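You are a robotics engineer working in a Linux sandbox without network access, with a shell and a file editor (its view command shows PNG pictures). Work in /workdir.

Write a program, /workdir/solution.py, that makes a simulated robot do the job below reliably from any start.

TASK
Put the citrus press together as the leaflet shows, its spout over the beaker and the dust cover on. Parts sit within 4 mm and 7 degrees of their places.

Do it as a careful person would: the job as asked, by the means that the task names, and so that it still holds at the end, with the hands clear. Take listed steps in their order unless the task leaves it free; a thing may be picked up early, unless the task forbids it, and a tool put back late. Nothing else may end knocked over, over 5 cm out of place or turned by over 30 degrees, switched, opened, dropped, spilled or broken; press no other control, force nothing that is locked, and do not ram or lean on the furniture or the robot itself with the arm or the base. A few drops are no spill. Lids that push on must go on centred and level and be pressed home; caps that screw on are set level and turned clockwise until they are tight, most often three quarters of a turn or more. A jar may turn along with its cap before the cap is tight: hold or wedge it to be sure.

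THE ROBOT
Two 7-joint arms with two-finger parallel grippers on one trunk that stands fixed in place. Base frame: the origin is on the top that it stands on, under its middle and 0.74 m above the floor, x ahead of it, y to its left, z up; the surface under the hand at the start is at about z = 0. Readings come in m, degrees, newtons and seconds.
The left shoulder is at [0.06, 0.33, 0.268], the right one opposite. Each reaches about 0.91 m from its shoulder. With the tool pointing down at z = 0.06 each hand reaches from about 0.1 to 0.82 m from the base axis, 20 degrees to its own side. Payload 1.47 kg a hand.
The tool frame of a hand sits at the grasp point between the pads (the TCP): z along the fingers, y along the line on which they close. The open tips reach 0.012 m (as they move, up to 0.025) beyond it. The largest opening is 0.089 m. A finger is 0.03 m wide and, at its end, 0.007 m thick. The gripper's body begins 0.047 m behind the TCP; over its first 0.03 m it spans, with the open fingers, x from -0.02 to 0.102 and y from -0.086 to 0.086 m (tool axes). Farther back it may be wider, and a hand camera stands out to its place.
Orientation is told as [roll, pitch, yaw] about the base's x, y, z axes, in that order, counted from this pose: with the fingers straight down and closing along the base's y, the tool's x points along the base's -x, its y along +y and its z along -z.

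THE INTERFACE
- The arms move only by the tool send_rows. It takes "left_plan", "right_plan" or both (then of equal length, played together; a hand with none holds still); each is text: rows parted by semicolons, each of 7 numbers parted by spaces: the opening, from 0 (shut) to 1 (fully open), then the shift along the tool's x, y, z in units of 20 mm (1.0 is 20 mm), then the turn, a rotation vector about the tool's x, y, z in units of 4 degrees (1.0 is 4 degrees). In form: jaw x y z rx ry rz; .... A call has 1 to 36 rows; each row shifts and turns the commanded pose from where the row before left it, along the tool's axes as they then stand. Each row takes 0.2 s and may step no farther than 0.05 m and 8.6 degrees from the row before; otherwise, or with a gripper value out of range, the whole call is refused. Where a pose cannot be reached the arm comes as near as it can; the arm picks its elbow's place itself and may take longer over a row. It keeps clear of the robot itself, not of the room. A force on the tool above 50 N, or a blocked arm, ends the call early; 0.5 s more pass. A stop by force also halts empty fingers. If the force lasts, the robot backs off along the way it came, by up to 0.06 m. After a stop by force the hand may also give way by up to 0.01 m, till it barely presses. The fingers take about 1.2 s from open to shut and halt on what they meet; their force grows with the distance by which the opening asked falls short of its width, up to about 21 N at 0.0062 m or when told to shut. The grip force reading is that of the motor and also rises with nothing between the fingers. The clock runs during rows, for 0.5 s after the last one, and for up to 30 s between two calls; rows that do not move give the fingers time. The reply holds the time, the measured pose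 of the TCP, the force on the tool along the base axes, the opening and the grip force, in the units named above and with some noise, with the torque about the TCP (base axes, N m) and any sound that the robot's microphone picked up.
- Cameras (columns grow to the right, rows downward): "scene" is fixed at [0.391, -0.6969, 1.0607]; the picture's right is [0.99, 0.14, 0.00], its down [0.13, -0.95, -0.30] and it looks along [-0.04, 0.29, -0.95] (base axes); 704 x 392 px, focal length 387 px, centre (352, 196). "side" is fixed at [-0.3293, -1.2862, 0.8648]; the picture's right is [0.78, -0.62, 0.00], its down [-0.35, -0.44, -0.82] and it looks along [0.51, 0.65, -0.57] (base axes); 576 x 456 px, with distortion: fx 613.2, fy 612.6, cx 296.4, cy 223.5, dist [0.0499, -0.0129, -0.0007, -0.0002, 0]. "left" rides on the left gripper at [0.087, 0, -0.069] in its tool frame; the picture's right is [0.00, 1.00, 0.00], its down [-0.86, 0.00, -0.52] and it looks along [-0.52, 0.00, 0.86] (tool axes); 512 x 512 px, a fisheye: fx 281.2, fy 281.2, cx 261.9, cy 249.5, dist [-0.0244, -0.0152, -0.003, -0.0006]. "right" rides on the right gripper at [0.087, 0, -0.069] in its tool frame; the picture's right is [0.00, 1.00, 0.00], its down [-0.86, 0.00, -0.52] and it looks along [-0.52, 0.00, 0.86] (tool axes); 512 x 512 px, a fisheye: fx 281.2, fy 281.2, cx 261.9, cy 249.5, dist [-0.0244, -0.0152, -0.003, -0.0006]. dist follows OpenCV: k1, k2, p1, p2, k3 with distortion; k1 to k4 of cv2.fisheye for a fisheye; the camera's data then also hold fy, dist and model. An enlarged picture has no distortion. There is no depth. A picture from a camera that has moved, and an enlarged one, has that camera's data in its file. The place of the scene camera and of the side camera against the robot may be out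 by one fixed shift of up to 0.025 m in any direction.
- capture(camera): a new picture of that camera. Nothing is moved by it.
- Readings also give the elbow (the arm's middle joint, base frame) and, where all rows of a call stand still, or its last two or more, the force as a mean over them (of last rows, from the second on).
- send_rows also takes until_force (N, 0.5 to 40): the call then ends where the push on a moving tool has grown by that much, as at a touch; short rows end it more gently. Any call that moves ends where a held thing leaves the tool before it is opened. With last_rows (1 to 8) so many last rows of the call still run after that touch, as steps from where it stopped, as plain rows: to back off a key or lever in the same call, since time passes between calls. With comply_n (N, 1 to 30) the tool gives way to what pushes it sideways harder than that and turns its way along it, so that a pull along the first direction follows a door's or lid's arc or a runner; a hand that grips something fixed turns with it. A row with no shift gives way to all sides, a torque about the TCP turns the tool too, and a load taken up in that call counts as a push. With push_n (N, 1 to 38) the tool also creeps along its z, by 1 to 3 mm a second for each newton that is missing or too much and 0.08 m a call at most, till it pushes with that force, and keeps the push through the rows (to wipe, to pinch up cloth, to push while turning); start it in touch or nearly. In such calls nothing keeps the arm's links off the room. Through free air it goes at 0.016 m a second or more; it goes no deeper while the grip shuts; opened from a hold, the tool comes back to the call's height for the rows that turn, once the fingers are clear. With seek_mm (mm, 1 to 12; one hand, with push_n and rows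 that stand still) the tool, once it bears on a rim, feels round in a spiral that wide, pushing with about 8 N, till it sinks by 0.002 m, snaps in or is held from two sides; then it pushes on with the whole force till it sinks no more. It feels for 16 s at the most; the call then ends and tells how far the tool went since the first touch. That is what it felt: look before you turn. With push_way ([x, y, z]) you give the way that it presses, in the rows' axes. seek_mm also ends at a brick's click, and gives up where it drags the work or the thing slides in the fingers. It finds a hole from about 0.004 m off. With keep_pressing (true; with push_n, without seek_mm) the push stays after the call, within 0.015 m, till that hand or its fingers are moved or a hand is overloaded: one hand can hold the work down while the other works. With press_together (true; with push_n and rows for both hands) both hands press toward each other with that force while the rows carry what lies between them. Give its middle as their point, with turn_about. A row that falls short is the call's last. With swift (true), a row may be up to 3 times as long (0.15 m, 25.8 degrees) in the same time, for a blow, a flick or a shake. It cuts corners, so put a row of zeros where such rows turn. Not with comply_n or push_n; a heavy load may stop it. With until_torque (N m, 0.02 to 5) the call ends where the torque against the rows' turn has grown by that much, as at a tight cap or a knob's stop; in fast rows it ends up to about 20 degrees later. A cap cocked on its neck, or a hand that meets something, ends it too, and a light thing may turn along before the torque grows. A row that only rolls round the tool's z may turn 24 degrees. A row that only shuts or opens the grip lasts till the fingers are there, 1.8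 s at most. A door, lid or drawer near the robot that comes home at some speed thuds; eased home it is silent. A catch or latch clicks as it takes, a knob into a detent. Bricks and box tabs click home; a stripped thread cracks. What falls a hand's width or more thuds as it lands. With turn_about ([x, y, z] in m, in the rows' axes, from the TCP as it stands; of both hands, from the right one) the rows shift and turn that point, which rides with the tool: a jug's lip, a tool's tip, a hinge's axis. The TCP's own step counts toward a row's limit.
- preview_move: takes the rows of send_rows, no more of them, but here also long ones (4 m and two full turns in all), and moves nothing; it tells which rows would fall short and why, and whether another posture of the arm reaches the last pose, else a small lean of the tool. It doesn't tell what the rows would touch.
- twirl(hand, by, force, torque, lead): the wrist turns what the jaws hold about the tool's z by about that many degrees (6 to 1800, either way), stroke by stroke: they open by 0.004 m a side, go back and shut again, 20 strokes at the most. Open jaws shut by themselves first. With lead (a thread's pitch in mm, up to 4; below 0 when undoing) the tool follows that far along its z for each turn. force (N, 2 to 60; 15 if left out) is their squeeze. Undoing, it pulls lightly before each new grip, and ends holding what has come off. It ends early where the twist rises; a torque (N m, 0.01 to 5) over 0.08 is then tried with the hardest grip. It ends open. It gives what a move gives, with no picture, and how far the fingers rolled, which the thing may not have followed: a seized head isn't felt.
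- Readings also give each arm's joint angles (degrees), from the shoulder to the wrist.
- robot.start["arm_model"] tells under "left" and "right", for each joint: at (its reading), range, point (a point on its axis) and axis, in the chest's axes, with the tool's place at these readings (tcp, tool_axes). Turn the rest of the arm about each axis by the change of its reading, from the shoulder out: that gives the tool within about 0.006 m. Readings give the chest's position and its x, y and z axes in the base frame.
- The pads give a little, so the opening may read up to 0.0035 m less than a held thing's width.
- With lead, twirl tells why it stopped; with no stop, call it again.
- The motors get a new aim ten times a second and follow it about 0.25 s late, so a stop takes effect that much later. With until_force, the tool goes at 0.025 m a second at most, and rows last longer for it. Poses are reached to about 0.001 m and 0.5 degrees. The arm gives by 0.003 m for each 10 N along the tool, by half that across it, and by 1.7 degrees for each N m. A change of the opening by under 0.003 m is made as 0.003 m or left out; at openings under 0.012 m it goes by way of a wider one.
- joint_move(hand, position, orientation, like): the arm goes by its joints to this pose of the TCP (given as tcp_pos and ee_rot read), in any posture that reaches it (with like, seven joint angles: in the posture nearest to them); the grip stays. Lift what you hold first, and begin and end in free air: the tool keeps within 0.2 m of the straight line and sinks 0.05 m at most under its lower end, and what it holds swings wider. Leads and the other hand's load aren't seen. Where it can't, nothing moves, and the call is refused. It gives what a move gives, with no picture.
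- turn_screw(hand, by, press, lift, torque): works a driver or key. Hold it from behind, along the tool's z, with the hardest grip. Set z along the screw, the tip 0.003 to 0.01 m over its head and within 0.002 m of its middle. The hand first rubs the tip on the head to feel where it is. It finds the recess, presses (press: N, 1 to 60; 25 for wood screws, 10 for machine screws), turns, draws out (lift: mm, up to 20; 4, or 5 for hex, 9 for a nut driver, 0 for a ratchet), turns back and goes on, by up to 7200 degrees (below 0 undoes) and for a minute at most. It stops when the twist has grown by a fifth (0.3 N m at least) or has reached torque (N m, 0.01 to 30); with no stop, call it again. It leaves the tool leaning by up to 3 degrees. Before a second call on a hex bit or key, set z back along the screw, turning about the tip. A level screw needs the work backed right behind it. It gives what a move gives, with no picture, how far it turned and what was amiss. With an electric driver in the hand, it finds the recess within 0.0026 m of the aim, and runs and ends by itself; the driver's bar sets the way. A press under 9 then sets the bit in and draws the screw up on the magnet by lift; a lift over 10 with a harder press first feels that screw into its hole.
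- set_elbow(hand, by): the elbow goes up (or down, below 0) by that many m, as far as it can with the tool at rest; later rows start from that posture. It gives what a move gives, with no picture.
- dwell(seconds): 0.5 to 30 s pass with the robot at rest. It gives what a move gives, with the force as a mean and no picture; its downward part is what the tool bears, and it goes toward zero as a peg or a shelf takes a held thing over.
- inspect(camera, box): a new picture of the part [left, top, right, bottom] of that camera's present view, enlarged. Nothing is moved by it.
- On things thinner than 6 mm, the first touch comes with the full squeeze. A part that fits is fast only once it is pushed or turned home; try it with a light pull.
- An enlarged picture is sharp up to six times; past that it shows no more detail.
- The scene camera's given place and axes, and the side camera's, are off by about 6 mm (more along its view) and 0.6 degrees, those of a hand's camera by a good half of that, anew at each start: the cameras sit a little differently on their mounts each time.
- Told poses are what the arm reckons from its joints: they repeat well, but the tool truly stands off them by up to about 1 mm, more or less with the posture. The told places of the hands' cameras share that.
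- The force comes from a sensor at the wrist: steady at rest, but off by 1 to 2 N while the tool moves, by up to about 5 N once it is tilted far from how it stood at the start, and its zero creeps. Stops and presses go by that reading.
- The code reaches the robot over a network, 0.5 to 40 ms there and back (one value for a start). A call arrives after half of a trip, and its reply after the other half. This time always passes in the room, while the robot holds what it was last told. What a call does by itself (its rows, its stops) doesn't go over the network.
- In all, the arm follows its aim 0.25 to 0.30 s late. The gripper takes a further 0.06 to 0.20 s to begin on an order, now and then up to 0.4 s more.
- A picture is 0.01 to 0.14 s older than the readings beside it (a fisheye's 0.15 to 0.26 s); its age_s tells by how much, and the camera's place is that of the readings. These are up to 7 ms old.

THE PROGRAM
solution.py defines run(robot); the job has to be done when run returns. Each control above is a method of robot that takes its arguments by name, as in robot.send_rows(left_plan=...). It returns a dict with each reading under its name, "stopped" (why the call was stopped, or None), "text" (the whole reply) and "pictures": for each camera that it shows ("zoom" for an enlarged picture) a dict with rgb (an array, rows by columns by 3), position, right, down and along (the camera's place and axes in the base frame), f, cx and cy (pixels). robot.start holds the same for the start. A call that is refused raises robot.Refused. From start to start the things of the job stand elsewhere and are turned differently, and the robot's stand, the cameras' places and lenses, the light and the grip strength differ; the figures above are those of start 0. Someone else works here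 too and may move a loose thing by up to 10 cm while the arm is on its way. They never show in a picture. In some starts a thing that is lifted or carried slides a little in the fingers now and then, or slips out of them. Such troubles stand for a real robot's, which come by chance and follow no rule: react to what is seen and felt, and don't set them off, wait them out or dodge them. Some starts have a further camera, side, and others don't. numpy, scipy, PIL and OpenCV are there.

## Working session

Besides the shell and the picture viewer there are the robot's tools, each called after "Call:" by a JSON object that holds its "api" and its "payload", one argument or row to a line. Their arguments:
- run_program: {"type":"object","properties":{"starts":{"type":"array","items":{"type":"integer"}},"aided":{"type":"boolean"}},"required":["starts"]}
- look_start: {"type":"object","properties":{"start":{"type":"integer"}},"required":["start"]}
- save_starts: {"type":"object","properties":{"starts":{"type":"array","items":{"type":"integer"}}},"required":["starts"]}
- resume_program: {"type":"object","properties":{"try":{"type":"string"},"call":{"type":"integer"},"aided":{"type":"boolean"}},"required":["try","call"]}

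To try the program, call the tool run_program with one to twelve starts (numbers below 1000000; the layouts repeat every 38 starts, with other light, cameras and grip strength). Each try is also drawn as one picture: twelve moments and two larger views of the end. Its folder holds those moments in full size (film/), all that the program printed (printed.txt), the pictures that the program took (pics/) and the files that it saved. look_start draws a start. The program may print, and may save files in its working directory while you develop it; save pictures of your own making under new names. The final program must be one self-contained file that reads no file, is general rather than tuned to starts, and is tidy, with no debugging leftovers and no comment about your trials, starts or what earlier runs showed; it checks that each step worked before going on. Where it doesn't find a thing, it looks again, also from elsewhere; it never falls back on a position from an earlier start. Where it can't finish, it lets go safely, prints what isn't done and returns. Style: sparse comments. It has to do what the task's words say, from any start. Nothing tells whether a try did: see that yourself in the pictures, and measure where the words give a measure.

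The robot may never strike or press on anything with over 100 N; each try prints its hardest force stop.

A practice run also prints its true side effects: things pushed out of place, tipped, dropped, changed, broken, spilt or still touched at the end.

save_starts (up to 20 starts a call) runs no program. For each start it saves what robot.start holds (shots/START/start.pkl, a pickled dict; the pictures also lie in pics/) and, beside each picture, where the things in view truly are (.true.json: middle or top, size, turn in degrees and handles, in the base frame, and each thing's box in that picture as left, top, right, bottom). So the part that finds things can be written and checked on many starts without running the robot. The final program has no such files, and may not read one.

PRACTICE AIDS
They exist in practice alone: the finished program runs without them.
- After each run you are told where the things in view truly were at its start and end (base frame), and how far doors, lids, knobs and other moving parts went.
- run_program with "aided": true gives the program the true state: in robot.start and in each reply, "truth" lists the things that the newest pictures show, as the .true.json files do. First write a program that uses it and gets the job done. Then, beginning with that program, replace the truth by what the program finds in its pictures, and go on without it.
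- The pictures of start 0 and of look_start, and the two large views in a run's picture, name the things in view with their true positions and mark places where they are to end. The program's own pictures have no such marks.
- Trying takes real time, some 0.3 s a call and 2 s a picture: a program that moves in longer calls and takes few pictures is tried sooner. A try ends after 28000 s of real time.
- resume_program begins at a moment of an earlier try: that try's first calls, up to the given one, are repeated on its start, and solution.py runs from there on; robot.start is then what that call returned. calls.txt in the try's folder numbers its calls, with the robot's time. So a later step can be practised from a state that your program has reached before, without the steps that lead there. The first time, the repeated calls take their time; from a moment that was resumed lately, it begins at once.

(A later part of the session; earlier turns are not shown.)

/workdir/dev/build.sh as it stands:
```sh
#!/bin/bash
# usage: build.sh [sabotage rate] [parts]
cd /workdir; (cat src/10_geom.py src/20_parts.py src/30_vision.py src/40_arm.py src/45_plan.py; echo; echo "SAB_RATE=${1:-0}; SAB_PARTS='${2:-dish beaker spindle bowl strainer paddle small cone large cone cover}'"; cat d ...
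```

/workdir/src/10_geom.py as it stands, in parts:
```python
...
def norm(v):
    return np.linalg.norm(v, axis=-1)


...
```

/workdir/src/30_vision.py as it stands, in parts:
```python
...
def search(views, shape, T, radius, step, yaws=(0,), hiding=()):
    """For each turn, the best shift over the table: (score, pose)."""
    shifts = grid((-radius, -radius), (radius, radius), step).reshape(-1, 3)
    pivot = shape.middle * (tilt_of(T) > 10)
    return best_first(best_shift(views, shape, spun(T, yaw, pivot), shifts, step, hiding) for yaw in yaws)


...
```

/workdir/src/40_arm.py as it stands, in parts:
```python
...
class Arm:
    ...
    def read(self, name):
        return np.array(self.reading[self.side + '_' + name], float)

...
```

```bash
cd /workdir && tail -n +301 src/50_job.py; cat dev/hook.py dev/sum.py
```

```text
            room.fitted[name] = inv(room.loose['base']) @ upright(room.loose.pop(name), seat[2, 3])
            room.refused.clear()
        else:
            note('NOT SEATED', name, show(D), rel(name))

    def check_seated(self, arm, name, seat):
        """Look whether the part that was let go sits on its seat."""
        room, shape, T = self.room, SHAPES[name], self.room.loose[name]
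        hiding = room.bodies([name])
        tag('seated ' + name)
        view = arm.close_up(apply(T, shape.points))
        U, support = refind(view, shape, upright(T, seat[2, 3]), hiding, 4 * MM)
        U, key = fit_turn(view, name, U, hiding)
        free, more = fit([view], shape, U, hiding, FREE, 4 * MM)
        note('SEATED', name, '%.2f/%.2f/%.2f' % (support, key, more[0]), show(inv(seat) @ U), show(inv(U) @ free), err(name, U), rel(name))
        if min(support, key) < FAIR or more[0] > support + 0.06 and (tilt_of(free) > 1.8 or free[2, 3] > U[2, 3] + 2 * MM):
            raise Mishap('the %s does not sit on its seat' % name)
        room.loose[name] = U
        self.accept(name, seat)

    def review(self):
        """Look round the press; fitted parts that do not show where they belong are to be sought anew."""
        room = self.room
        views = self.look_round(apply(room.loose['base'], (0, -0.07, 0.09)))
        for name in list(room.fitted):
            shape, T, hiding = SHAPES[name], room.pose(name), room.bodies([name])
            clear = [v for v in views if len(v.visible_edges(shape, T, hiding)[0]) > 0.7 * len(v.visible_edges(shape, T)[0]) > 30]
            if clear:
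                U, support = fit(clear, shape, T, hiding)
                note('review', name, support.round(2), show(inv(T) @ U), rel(name))
                if support.max() < FAIR or gap(T, U)[0] > 2.5 * MM:
                    self.mislay(name)

    # ------------------------------------------------------------ handling

    def take(self, arm, name, grip, exactly):
        room, shape = self.room, SHAPES[name]
        arm.opening = grip.opening
        goal = room.loose[name] @ grip.tool
        self.approach(arm, backed(goal, CRUISE), [goal])
        room.refused.append((arm.side, goal))
        T = self.look_at(arm, name, 12 * MM, 30)
        clear = apply(T, shape.points)[:, 2].max() + 0.012 - lowest([T @ grip.tool], gripper_balls(grip.width)[FINGERS])[0]
        self.move(arm, [backed(T @ grip.tool, clear)], step=0.02)
        T = self.look_at(arm, name, 4 * MM, 3)
        self.move(arm, [backed(T @ grip.tool, clear - 0.005)])
        if arm.feel(T @ grip.tool, 5, 0.003):
            raise Mishap('the fingers met something beside the %s' % name)
        arm.set_opening(0)
        note('closed on', name, 'width %.1f' % (arm.width / MM), 'off', show(inv(T @ grip.tool) @ arm.pose), arm.read('ft_force'))
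        tag('ref ' + name)
        view, hiding, askew = arm.close_up(apply(T, shape.points), 0.016), room.bodies([name]), tilt_of(T) > 4
        if name == 'spindle' and grip.width < 0.012 and not askew:
            U, support = refind(view, shape, spun(T, wrap(heading(arm.pose) - heading(T @ grip.tool))), hiding, 2 * MM, sigma=STEADY)
        else:
            U, support = refind(view, shape, T, hiding, 4 * MM, sigma=FREE if askew else FLAT)
        if not -4.5 * MM < arm.width - grip.width < 3 * MM or support < FAIR and exactly:
            raise Mishap('the fingers missed the %s' % name)
        self.load = Load(arm, name, grip, U if support > FAIR else T, view)
        note('ref', '%.2f' % support, show(inv(grip.tool), self.load.hold), 'bias', show(self.load.bias))
        del room.loose[name]
        self.move(arm, [lifted(arm.pose, 0.03)], step=0.012)

    def release(self, place, rise):
        load, self.load = self.load, None
        self.room.loose[load.name] = place
        load.arm.set_opening(load.width + 0.011)
        self.move(load.arm, [backed(load.arm.pose, rise)], step=0.012)

    def carry(self, places, costs, above):
        """Carry the load to above(tool pose) for the easiest of the places; gives that place."""
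        for _ in range(8):
            tools = [self.load.tool_for(T) for T in places]
            cost = costs(tools)
            best = int(np.argmin(cost))
            if not np.isfinite(cost[best]):
                break
            try:
                self.go(self.load.arm, above(tools[best]), [tools[best]])
                return places[best]
            except Blocked:
                pass
        raise Blocked('the %s cannot be brought there as it is held' % self.load.name)

    def set_down(self, spots):
        """Stand the load on one of the spots, or lay it there if that is how they are given."""
        load, arm, posts = self.load, self.load.arm, self.room.posts()
        standing = all(stands(T) for T in spots)
        place = self.carry([T @ frame(yaw=yaw) @ tipped(load.name, load.grip) for T in spots for yaw in ANY_WAY] if standing else spots,
                           lambda tools: self.room.costs(arm.side, tools, load.width + 0.012, CRUISE, posts),
                           lambda T: lifted(T, 0.04))
        self.move(arm, [load.tool_for(place, 0.02 if load.look() else 0.04)])
        arm.feel(load.tool_for(place, -0.015), 3, 0.0015)
        self.check_load()
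        self.release(upright(place) if standing else place, 0.06)

    def lower(self, place):
        """Lower the load to the place till it touches; gives how far short of it that is."""
        load, arm = self.load, self.load.arm
        touched = arm.feel(load.tool_for(place, -0.004), 4, 0.0015)
        self.check_load()
        note('touch', load.name, bool(touched), 'short %.1f' % ((load.pose[2, 3] - place[2, 3]) / MM), arm.read('ft_force'), err(load.name, load.pose))
        return load.pose[2, 3] - place[2, 3]

    def press_home(self, place, **options):
        load, arm = self.load, self.load.arm
        arm.send([STILL] * 4, push_n=8, push_way=[float(v) for v in -arm.pose[2, :3]], **options)
        short = load.pose[2, 3] - place[2, 3]
        note('pushed', load.name, options, 'short %.1f' % (short / MM), arm.read('ft_force'), err(load.name, load.pose), "")
        self.move(arm, [lifted(arm.pose, MM)])
        return short

    def insert(self, place):
        """Lower the load on to its seat, feeling for the way in; tells whether it went home."""
        short, home = self.lower(place), SEATS[self.load.name].home * MM
        if self.load.name in KEY_TURNS and short > 3 * MM:
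            place, short = self.feel_for_key(place, short)
        for options in ({}, {'seek_mm': 3}):
            if short > home:
                short = self.press_home(place, **options)
        return short < home

    def feel_for_key(self, place, rest):
        """Try the load at several turns till it sinks; gives the place so turned and how far short of it that is."""
        load, arm = self.load, self.load.arm
        angles, onward = KEY_TURNS[load.name]
        for angle in angles:
            turned = place @ frame(yaw=angle)
            self.move(arm, [lifted(arm.pose, 2.5 * MM), load.tool_for(turned, rest + 2.5 * MM)], spin=7)
            short = self.lower(turned)
            if short < min(rest - 2 * MM, 5 * MM):
                turned = turned @ frame(yaw=onward)
                self.move(arm, [load.tool_for(turned, short + MM)], spin=1)
                break
        return turned, short

    def fit_on(self):
        room, load, arm = self.room, self.load, self.load.arm
        name, seat = load.name, SEATS[load.name]
        entry = (seat.entry - seat.z) * MM
        back = frame(-min(0.07, 1.3 * norm(SHAPES[name].points[:, :2]).max()) if not seat.y else 0)

        def stand_off(T):
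            return lifted(T @ back, entry + 0.05)

        place = self.carry([room.seat(name) @ frame(yaw=yaw) for yaw in range(0, 360, seat.period)],
                           lambda tools: room.seat_costs(arm.side, name, tools, load.width), stand_off)
        way = inv(room.seat(name)) @ place
        for _ in range(3):
            place = self.find_seat(name) @ way
            self.move(arm, [load.tool_for(place, entry + h) for h in (0.045, 0.018)], step=0.02)
            if not load.look():
                raise Mishap('the %s has shifted in the fingers' % name)
            self.move(arm, [load.tool_for(place, entry + 0.005)], step=0.01)
            if self.insert(place):
                self.release(load.pose, 0.07)
                return self.check_seated(arm, name, place)
            self.move(arm, [lifted(arm.pose, entry + 0.02), stand_off(load.tool_for(place))], step=0.012)
        raise Mishap('the %s does not go home' % name)

    def bring(self, name, aside=False):
        """Take the part to its seat, or to a spot from which that is easier, or just aside."""
        for _ in range(14):
            ways = self.room.ways(name, {side: arm.handicap for side, arm in self.arms.items()}, aside)
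            if not ways:
                break
            cost, grip, spot = ways[0]
            note('WAY', name, round(cost, 1), grip.side, grip.lean, round(grip.width / MM), spot is not None and spot[:2, 3].round(2))
            arm = self.use(grip.side)
            if not arm.calibrated:
                self.calibrate(arm)
            try:
                self.take(arm, name, grip, spot is None)
            except Blocked:
                continue
            return self.fit_on() if spot is None else self.set_down([spot])
        raise Mishap('no hand can take the %s' % name)

    # ------------------------------------------------------------ setting things right

    def mislay(self, name):
        """Forget the part's pose, all but roughly where it was."""
        room = self.room
        if name in room.poses():
            self.whereabouts[name] = apply(room.pose(name), PAINTED[name].middle)
            (room.fitted if name in room.fitted else room.loose).pop(name)
        self.whereabouts.setdefault(name, np.array([0.35, np.mean(room.span), 0.02]))

    def free_hands(self):
        """Put down what is held and draw the hands up."""
        load = self.load
        if load and not load.lost():
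            try:
                self.move(load.arm, [lifted(load.arm.pose, 0.02)], step=0.01)
                self.set_down(self.room.free_spots(load.name, load.origin)[:4])
            except Mishap:
                if self.load and not load.lost():
                    load.arm.feel(lifted(load.arm.pose, -load.pose[2, 3] - 0.01), 3)
                    self.release(load.pose, 0.06)
        if self.load:
            self.room.loose[load.name], self.load = frame(*load.pose[:2, 3]), None
        for arm in self.arms.values():
            if not arm.parked and arm.pose[2, 3] < HIGH - 0.02:
                if arm.opening == 0:
                    arm.set_opening(arm.width + 0.011)
                arm.move([backed(arm.pose, 0.05)], step=0.012)
                self.rise(arm)

    def recover(self, name):
        self.free_hands()
        if 'base' in self.room.loose:
            self.mislay(name)
        views = self.survey(thorough=self.tries[name] > 2)
        for lost in list(self.whereabouts):
            self.find_again(lost, views)

    def step(self, name):
        """Fit the next part; parts that should have come after it are taken off first."""
        room = self.room
        if name not in room.loose:
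            raise Mishap('the %s was not found' % name)
        later = [n for n in SEATS if n in room.fitted][list(SEATS).index(name):]
        if later:
            room.loose[later[-1]] = room.loose['base'] @ room.fitted.pop(later[-1])
        self.bring(later[-1] if later else name, aside=bool(later))

    def missing(self):
        return [name for name in SEATS if name not in self.room.fitted]

    def work(self):
        for arm in self.arms.values():
            arm.move([lifted(arm.pose, 0.38 - arm.pose[2, 3])])
        self.survey()
        troubled = False
        while self.missing():
            name = self.missing()[0]
            try:
                if troubled or self.whereabouts:
                    self.recover(name)
                    note('   after', state(name))
                if name not in self.room.fitted:
                    self.step(name)
                troubled = False
                if not self.missing():
                    self.review()
            except Mishap as mishap:
                note('MISHAP', mishap, state(name))
                troubled = True
                if self.tries[name] >= TRIES:
                    raise
            self.tries[name] += 1
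            if self.tries[name] > 2 * TRIES:
                raise Mishap('the %s does not stay in its place' % name)


def run(robot):
    robot = spy(robot)
    job = Job(robot)
    watch(job)
    try:
        job.work()
        note('DONE', *[n + rel(n) for n in SEATS])
    except Mishap as mishap:
        note('FAILED', mishap)
        print('Stopped: %s. Not in place: %s.' % (mishap, ', '.join(job.missing())))
    try:
        job.free_hands()
    except Mishap as mishap:
        print('The hands could not be drawn clear: %s.' % mishap)

import pickle as _pk, os as _os, time as _time
_N={'citrus press base':'base','drip dish':'dish','juice beaker':'beaker','drive spindle':'spindle','spouted juice bowl':'bowl','pulp strainer':'strainer','pulp paddle':'paddle','small reamer cone':'small cone','large reamer cone':'large cone','dust cover':'cover'}
_S=None
def log(*a):
    with open('log.txt','a') as f: print(*a,file=f)
class Spy:
    def __init__(s,robot,keep=True):
        s._r=robot; s.start=robot.start; s.Refused=robot.Refused; s.truth={t['name']:t for t in robot.start.get('truth',[])}; s.n=0; s.last=robot.start; s.keep=keep; s.tag=''
    def __getattr__(s,name):
        f=getattr(s._r,name)
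        def g(**kw):
            if name=='send_rows' and SABOTAGE: kw=sabotage(kw)
            try: r=f(**kw)
            except s.Refused as e:
                s.n+=1; log('   [%d] %s REFUSED %s'%(s.n,name,str(e)[:200])); raise
            s.n+=1
            for t in r.get('truth',[]):
                o=s.truth.get(t['name'])
                if o and t['name'] in _N and 'centre' in t and _os.environ.get('X') and norm(np.array(o['centre'])-t['centre'])>0.004: log('   [%d] truth moved'%s.n,t['name'],o['centre'],t['centre'])
                s.truth[t['name']]=t
            if 'left_tcp_pos' in r: s.last=r
            if name=='preview_move' and 'every row is in reach' not in r['text']: log('   [%d] preview'%s.n,r['text'][:260].replace('\n',' '))
            if r.get('pictures') and s.keep:
                for k,p in r['pictures'].items():
                    q=dict(p); q['png']=cv2.imencode('.png',p['rgb'])[1]; del q['rgb']
                    _pk.dump(dict(pic=q,cam=kw.get('camera'),truth=dict(s.truth),tag=s.tag,reading={a:b for a,b in s.last.items() if a.startswith(('left_','right_'))}),open('v%04d.pkl'%s.n,'wb'))
            if r.get('stopped') and not ('until_force' in kw and 'left the tool' not in r['stopped'] ): log('   [%d t=%s] %s STOP %s'%(s.n,r.get('t'),name,r['stopped'][:150]))
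            if 'heard' in r: log('   [%d] heard'%s.n,r['heard'])
            return r
        return g
def spy(robot):
    global _S
    np.set_printoptions(precision=2,suppress=True,linewidth=200)
    _S=Spy(robot); return _S
def tag(t): _S.tag=t
def note(*a): log('[%d %.0fs]'%(_S.n,_S.last['t']),*a)
def show(T,U=None):
    if U is not None: return '(%.1f %.1f %.1f|%.1f %.1f %.1f)'%(*((U[:3,3]-T[:3,3])/MM),*Rotation.from_matrix(U[:3,:3]@T[:3,:3].T).as_rotvec(degrees=True))
    return '(%.1f %.1f %.1f|%.1f %.1f %.1f)'%(*(T[:3,3]/MM),*Rotation.from_matrix(T[:3,:3]).as_rotvec(degrees=True))
def _true(name):
    for n,t in _S.truth.items():
        if _N.get(n)==name: return frame(*t['centre'][:2],t['foot_top_z'][0],t['yaw'])@frame(0,{'base':.04,'bowl':.019}.get(name,0)),t
    return None,None
def err(name,T):
    U,t=_true(name)
    if U is None: return ''
    per={'base':360,'bowl':360,'paddle':180,'spindle':90}.get(name)
    return 'ERR[%.1f %.1f %.1f%s%s]'%(*((T[:3,3]-U[:3,3])/MM),' y%.1f'%wrap(yaw_of(T)-yaw_of(U),per) if per else '',' tilt%d'%t['tilt'] if t['tilt'] else '')
def rel(name):
    U,t=_true(name); B,_=_true('base')
    if U is None or B is None: return ''
    D=inv(B)@U
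    return 'REL[%.1f %.1f %.1f y%.0f t%d]'%(*(D[:3,3]/MM),yaw_of(D),t['tilt'])
def state(name):
    U,t=_true(name)
    return '' if t is None else 'TRUE %s z%s tilt %s yaw %s'%(t['centre'],t['foot_top_z'],t['tilt'],t['yaw'])

SABOTAGE=SAB_RATE
_J=None; _DROPS={}; _RNG=np.random.default_rng()
def watch(job):
    global _J
    _J=job
def sabotage(kw):
    load=_J and _J.load
    if not load or len(kw)>1 or load.lost() or getattr(load,'spared',False) or _DROPS.get(load.name,0)>=1: return kw
    (key,plan),=kw.items(); rows=[r.split() for r in plan.split(';')]
    if len(rows)<12 or load.pose[2,3]>0.06 and not hasattr(load,'k'): return kw
    load.spared=True
    if _RNG.random()>SABOTAGE or load.name not in SAB_PARTS: return kw
    _DROPS[load.name]=1
    k=int(_RNG.integers(1,len(rows)-1)); rows=rows[:min(k+3,33)]
    for r in rows[min(k,30):]: r[0]='%.3f'%min(1,(load.width+0.012)/FULL_OPENING)
    rows+=[[rows[-1][0]]+['0']*6]*1+[['0']*7]*2
    note('NOTE SABOTAGE',load.name,k,len(plan.split(';')))
    return {key:'; '.join(' '.join(r) for r in rows)}
def pose_note(name,T):
    U,t=_true(name); P=apply(T,SHAPES[name].points); c=apply(T,SHAPES[name].middle)
    return 'at %s z%.1f..%.1f tilt %.0f'%((c*1e3).round(),P[:,2].min()*1e3,P[:,2].max()*1e3,tilt_of(T))+(' '+state(name) if t else '')
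import sys,re,glob
import numpy as np
SE={'dish':(-102,6,0),'beaker':(-102,10,0),'spindle':(0,103,90),'bowl':(0,95,360),'strainer':(0,126,0),'paddle':(0,134,180),'small cone':(0,146,90),'large cone':(0,149,0),'cover':(0,140,0)}
for run in sys.argv[1:]:
    try: L=open(run+'/log.txt').read().splitlines()
    except Exception as e: print(run,'no log'); continue
    print('==',run,L[-1][:14])
    for l in L:
        if ' DONE' in l:
            o=[]; bad=False
            for n,x,y,z,a,t in re.findall(r'([a-z][a-z ]*)REL\[(\S+) (\S+) (\S+) y(\S+) t(\d+)',l.split('DONE ')[1]):
                Y,Z,p=SE[n.strip()]; d=np.linalg.norm([float(x),float(y)-Y,float(z)-Z]); w=(float(a)+p/2)%p-p/2 if p else 0
                b=d>4 or abs(w)>7 or int(t)>7; bad|=b
                o.append('%s %.1f%s%s%s'%(n.strip()[:5],d,'/%d°'%w if p else '',' t'+t if int(t) else '','!!' if b else ''))
            print('  BAD' if bad else '  ok',', '.join(o)); continue
        m=re.search(r'load .* (\S+)/(\S+) width \S+ \((.*)\|(.*)\) ERR\[(\S+) (\S+) ([^ \]]+)',l)
        if m:
            sh=np.linalg.norm([float(v) for v in m[3].split()]); er=np.hypot(float(m[5]),float(m[6]))
            if sh>2.5 or er>1.8 or abs(float(m[7]))>2.2 or float(m[1])<0.8*float(m[2]): print('  ',l[:170])
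            continue
        m=re.search(r'(look [a-z ]+|SEATED [a-z ]+|press) (0\.\d+)',l)
        if m and float(m[2])<0.4: print('  ',l[:170]); continue
        m=re.search(r'found [a-z ]+ \[\((\S+),.*?(ERR\[(\S+) (\S+)|False|$)',l)
        if m and (not m[3] or np.hypot(float(m[3]),float(m[4]))>7 or float(m[1])<0.2): print('  ',l[:170]); continue
        if re.search(r'MISHAP|STOP|heard|NOT SEATED|FAILED|preview|REFUSED|WAY.*\[|pushed|after|found [a-z ]+ \[\]|NOTE',l): print('  ',l[:190])
```

```bash
cd /workdir && sed -i "s/|NOTE',l)/|NOTE|LOCATED|spots|fallen|track',l)/" dev/sum.py && python3 - <<'E'
s=open('/workdir/dev/sum.py').read()
s=s.replace("        m=re.search(r'(look [a-z ]+|SEATED","        m=re.search(r'review [a-z ]+ \\[([^\\]]*)\\] \\(([^|]*)\\|',l)\n        if m:\n            if max(map(float,m[1].split()))<0.45 or np.linalg.norm([float(v) for v in m[2].split()])>1.2: print('  ',l[:170])\n            continue\n        m=re.search(r'(look [a-z ]+|SEATED")
open('/workdir/dev/sum.py','w').write(s)
E
dev/build.sh
```

```text
1962 solution.py
```

Call:
{"api": "run_program", "payload": {
  "starts": [13,11],
  "aided": true
}}

```text
start 13: the program ran to its end; ended at 559 s after 352 calls; force stops 0; side effects: none; picture: runs/018_start13/film.png
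truly, at the start (base frame, m): citrus press base middle [0.351, -0.359, 0.057], turned 89.0 degrees; drip dish middle [0.333, -0.138, 0.01], turned -146.0 degrees; juice beaker middle [0.421, -0.51, 0.033], turned 105.0 degrees; drive spindle middle [0.224, -0.267, 0.027], turned 81.0 degrees; spouted juice bowl middle [0.532, -0.107, 0.023], turned 94.0 degrees; pulp strainer middle [0.283, 0.001, 0.015], turned -113.0 degrees; pulp paddle middle [0.185, -0.396, 0.006], turned -116.0 degrees; small reamer cone middle [0.332, -0.521, 0.019], turned -63.0 degrees; large reamer cone middle [0.4, -0.686, 0.024], turned 161.0 degrees; dust cover middle [0.177, -0.53, 0.043], turned -171.0 degrees; oregano pot middle [0.375, 0.13, 0.043], turned -85.0 degrees; brown mailer left inner wall middle [0.053, -0.917, 0.002], turned to 0.0 degrees (shut 90.0, open 0.0); terracotta sample middle [0.18, -0.9, 0.008], turned -85.0 degrees; brown mailer left wall top middle [0.053, -0.949, 0.002], turned to 0.0 degrees (shut 90.0, open 0.0); paprika pot middle [0.285, 0.13, 0.043], turned -82.0 degrees; turmeric pot middle [0.39, 0.215, 0.043], turned -102.0 degrees
truly, at the end (base frame, m): citrus press base middle [0.351, -0.359, 0.057], turned 89.0 degrees; drip dish middle [0.413, -0.36, 0.016], turned 137.0 degrees; juice beaker middle [0.413, -0.361, 0.043], turned 148.0 degrees; drive spindle middle [0.311, -0.359, 0.129], turned -1.0 degrees; spouted juice bowl middle [0.33, -0.358, 0.118], turned 88.0 degrees; pulp strainer middle [0.312, -0.36, 0.141], turned -174.0 degrees; pulp paddle middle [0.311, -0.359, 0.14], turned 89.0 degrees; small reamer cone middle [0.311, -0.359, 0.165], turned -94.0 degrees; large reamer cone middle [0.311, -0.359, 0.173], turned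 -155.0 degrees; dust cover middle [0.311, -0.359, 0.183], turned -64.0 degrees; leaflet middle [0.577, -0.567, 0.133], turned -92.0 degrees
truly, parts that move: brown mailer left inner wall turns from 90 (shut) to 0 (open) degrees: 0 at the start, 0 to 0 on the way, 0 at the end; brown mailer left wall top turns from 90 (shut) to 0 (open) degrees: 0 at the start, 0 to 0 on the way, 0 at the end; brown mailer left outer wall turns from 90 (shut) to 0 (open) degrees: -0 at the start, -0 to -0 on the way, -0 at the end; brown mailer left back ear turns from 90 (shut) to 0 (open) degrees: 0 at the start, 0 to 0 on the way, 0 at the end; brown mailer left front ear turns from 90 (shut) to 0 (open) degrees: -0 at the start, -0 to -0 on the way, -0 at the end; brown mailer left lid wing turns from 90 (shut) to 0 (open) degrees: 0 at the start, 0 to 0 on the way, 0 at the end; brown mailer tuck flap turns from 90 (shut) to 0 (open) degrees: -0 at the start, -0 to -0 on the way, -0 at the end

start 11: the program ran to its end; ended at 594 s after 353 calls; force stops 0; side effects: none; picture: runs/018_start11/film.png
truly, at the start (base frame, m): citrus press base middle [0.375, 0.01, 0.057], turned -90.0 degrees; drip dish middle [0.396, 0.141, 0.01], turned 143.0 degrees; juice beaker middle [0.071, -0.17, 0.033], turned 146.0 degrees; drive spindle middle [0.121, -0.249, 0.027], turned -23.0 degrees; spouted juice bowl middle [0.555, 0.188, 0.023], turned 169.0 degrees; pulp strainer middle [0.334, 0.285, 0.015], turned -156.0 degrees; pulp paddle middle [0.206, 0.074, 0.006], turned 166.0 degrees; small reamer cone middle [0.238, -0.105, 0.019], turned 174.0 degrees; large reamer cone middle [0.229, -0.278, 0.024], turned -37.0 degrees; dust cover middle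 [0.405, -0.205, 0.043], turned -104.0 degrees; leaflet middle [0.625, -0.208, 0.133], turned -87.0 degrees; paprika pot middle [0.335, 0.43, 0.043], turned -82.0 degrees; oregano pot middle [0.425, 0.43, 0.043], turned -85.0 degrees
truly, at the end (base frame, m): citrus press base middle [0.375, 0.01, 0.057], turned -90.0 degrees; drip dish middle [0.312, 0.01, 0.016], turned -128.0 degrees; juice beaker middle [0.313, 0.01, 0.043], turned 176.0 degrees; drive spindle middle [0.415, 0.01, 0.129], turned 179.0 degrees; spouted juice bowl middle [0.396, 0.01, 0.118], turned -88.0 degrees; pulp strainer middle [0.416, 0.01, 0.141], turned -109.0 degrees; pulp paddle middle [0.416, 0.011, 0.14], turned 90.0 degrees; small reamer cone middle [0.416, 0.01, 0.165], turned 179.0 degrees; large reamer cone middle [0.416, 0.011, 0.173], turned 7.0 degrees; dust cover middle [0.417, 0.01, 0.183], turned -75.0 degrees; leaflet middle [0.625, -0.208, 0.133], turned -87.0 degrees
truly, parts that move: brown mailer right front ear turns from 90 (shut) to 0 (open) degrees: -0 at the start, -0 to -0 on the way, -0 at the end; brown mailer front wall turns from 90 (shut) to 0 (open) degrees: 0 at the start, 0 to 0 on the way, 0 at the end; brown mailer left front ear turns from 90 (shut) to 0 (open) degrees: -0 at the start, -0 to -0 on the way, -0 at the end; brown mailer left back ear turns from 90 (shut) to 0 (open) degrees: 0 at the start, 0 to 0 on the way, 0 at the end; brown mailer left lid wing turns from 90 (shut) to 0 (open) degrees: 0 at the start, 0 to 0 on the way, 0 at the end; brown mailer left outer wall turns from 90 (shut) to 0 (open) degrees: -0 at the start, -0 to -0 on the way, -0 at the end; brown mailer back wall turns from 90 (shut) to 0 (open) degrees: -0 at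 the start, -0 to -0 on the way, -0 at the end; brown mailer lid turns from 90 (shut) to 0 (open) degrees: -0 at the start, -0 to -0 on the way, -0 at the end
```

```bash
cd /workdir && python3 dev/sum.py runs/018_* && grep review runs/018_*/log.txt
```

```text
== runs/018_start11 [350 589s] DON
   [24 33s] found bowl [(0.33, 0.56, 0.17)] ERR[7.4 1.0 0.0 y3.0]
   [24 33s] found strainer [(0.14, 0.34, 0.29), (0.07, 0.56, 0.18)] ERR[5.0 2.0 0.0]
   [44 83s] found bowl [(0.22, 0.56, 0.17)] ERR[7.3 0.9 0.0 y2.1]
   [44 83s] found strainer [(0.15, 0.34, 0.29), (0.06, 0.56, 0.18)] ERR[5.2 0.8 0.0]
   [127 228s] load beaker 0.40/0.52 width 56.4 (-0.0 0.1 2.3|-0.0 -0.0 -0.0) ERR[-0.1 -1.3 2.4]
   [132 237s] WAY spindle 4.2 right -35 18 [0.26 0.14]
  ok dish 1.0, beake 0.0, spind 0.0/-1°, bowl 0.7/2°, strai 1.0, paddl 1.4/0°, small 1.0/-1°, large 1.4, cover 2.0
== runs/018_start13 [349 555s] DON
   [111 173s] pushed spindle {} short 8.6 [-4.1  0.2  7.9] ERR[-0.9 0.0 -0.4 y-0.3 tilt1] 
      [113 t=178.2] send_rows STOP stopped in row 4 (right hand): it sank and bears again, or is held from two sides; the commanded pose is now the measured one
   [113 178s] pushed spindle {'seek_mm': 3} short -0.1 [-0.1  0.1  1. ] ERR[-0.1 0.2 -0.1 y-0.2 tilt1] 
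   [166 265s] WAY paddle 6.6 right 24 26 [ 0.48 -0.23]
      [275 t=437.7] send_rows STOP stopped in row 6 (right hand): the held thing left the tool; the commanded pose is now the measured one
      [275] heard thud
   [275 438s] MISHAP the cover slipped out of the fingers TRUE [0.149, -0.561, 0.043] z[0.0, 0.086] tilt 0 yaw -179.0
   [299 468s] track [0.62 0.57] [0.62 0.57] (0.8 -0.2 0.0|0.0 0.0 -0.2) ERR[-0.0 -0.2 0.0 y-0.4]
   [299 468s] spots cover [(0.27, 0.14, -0.55, 0.03), (0.17, 0.28, -0.48, 0.13), (0.17, 0.29, -0.44, 0.01), (0.14, 0.38, -0.4, 0.01)] [ 0.19 -0.55  0.08]
   [312 492s]   fallen cover [ 0.15 -0.56  0.08] 0.49 at [ 149. -561.   43.] z-0.2..86.2 tilt 0 TRUE [0.149, -0.561, 0.043] z[0.0, 0.086] tilt 0 yaw -179.0
   [312 492s] LOCATED cover 0.49 at [ 149. -561.   43.] z0.0..86.0 tilt 0 TRUE [0.149, -0.561, 0.043] z[0.0, 0.086] tilt 0 yaw -179.0
   [312 492s] NOT SEATED cover (-205.0 157.1 -140.0|0.0 0.0 -88.9) REL[-205.5 158.4 0.0 y92 t0]
   [312 492s]    after TRUE [0.149, -0.561, 0.043] z[0.0, 0.086] tilt 0 yaw -179.0
   [331 527s] load cover 0.53/0.59 width 25.7 (-1.8 -1.9 0.1|-0.7 0.7 -0.0) ERR[0.9 -0.6 1.8 tilt2]
  ok dish 0.1, beake 0.9, spind 0.7/0°, bowl 1.0/-1°, strai 2.0, paddl 0.7/0°, small 0.7/-3°, large 0.7, cover 0.7
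runs/018_start11/log.txt:[350 589s] review beaker [0.48 0.64] (-0.1 0.1 0.0|0.0 0.0 -0.1) REL[-0.0 -102.0 10.0 y-94 t0]
runs/018_start11/log.txt:[350 589s] review cover [0.48 0.49 0.4 ] (0.0 -0.5 0.0|0.0 0.0 1.5) REL[0.0 2.0 140.0 y15 t0]
runs/018_start13/log.txt:[349 555s] review beaker [0.63 0.54] (0.5 0.6 0.0|0.0 0.0 0.1) REL[-0.9 -102.0 10.0 y59 t0]
runs/018_start13/log.txt:[349 555s] review cover [0.59 0.54 0.47] (0.2 0.2 0.0|0.0 0.0 0.2) REL[-0.7 -0.0 140.0 y-153 t0]
```

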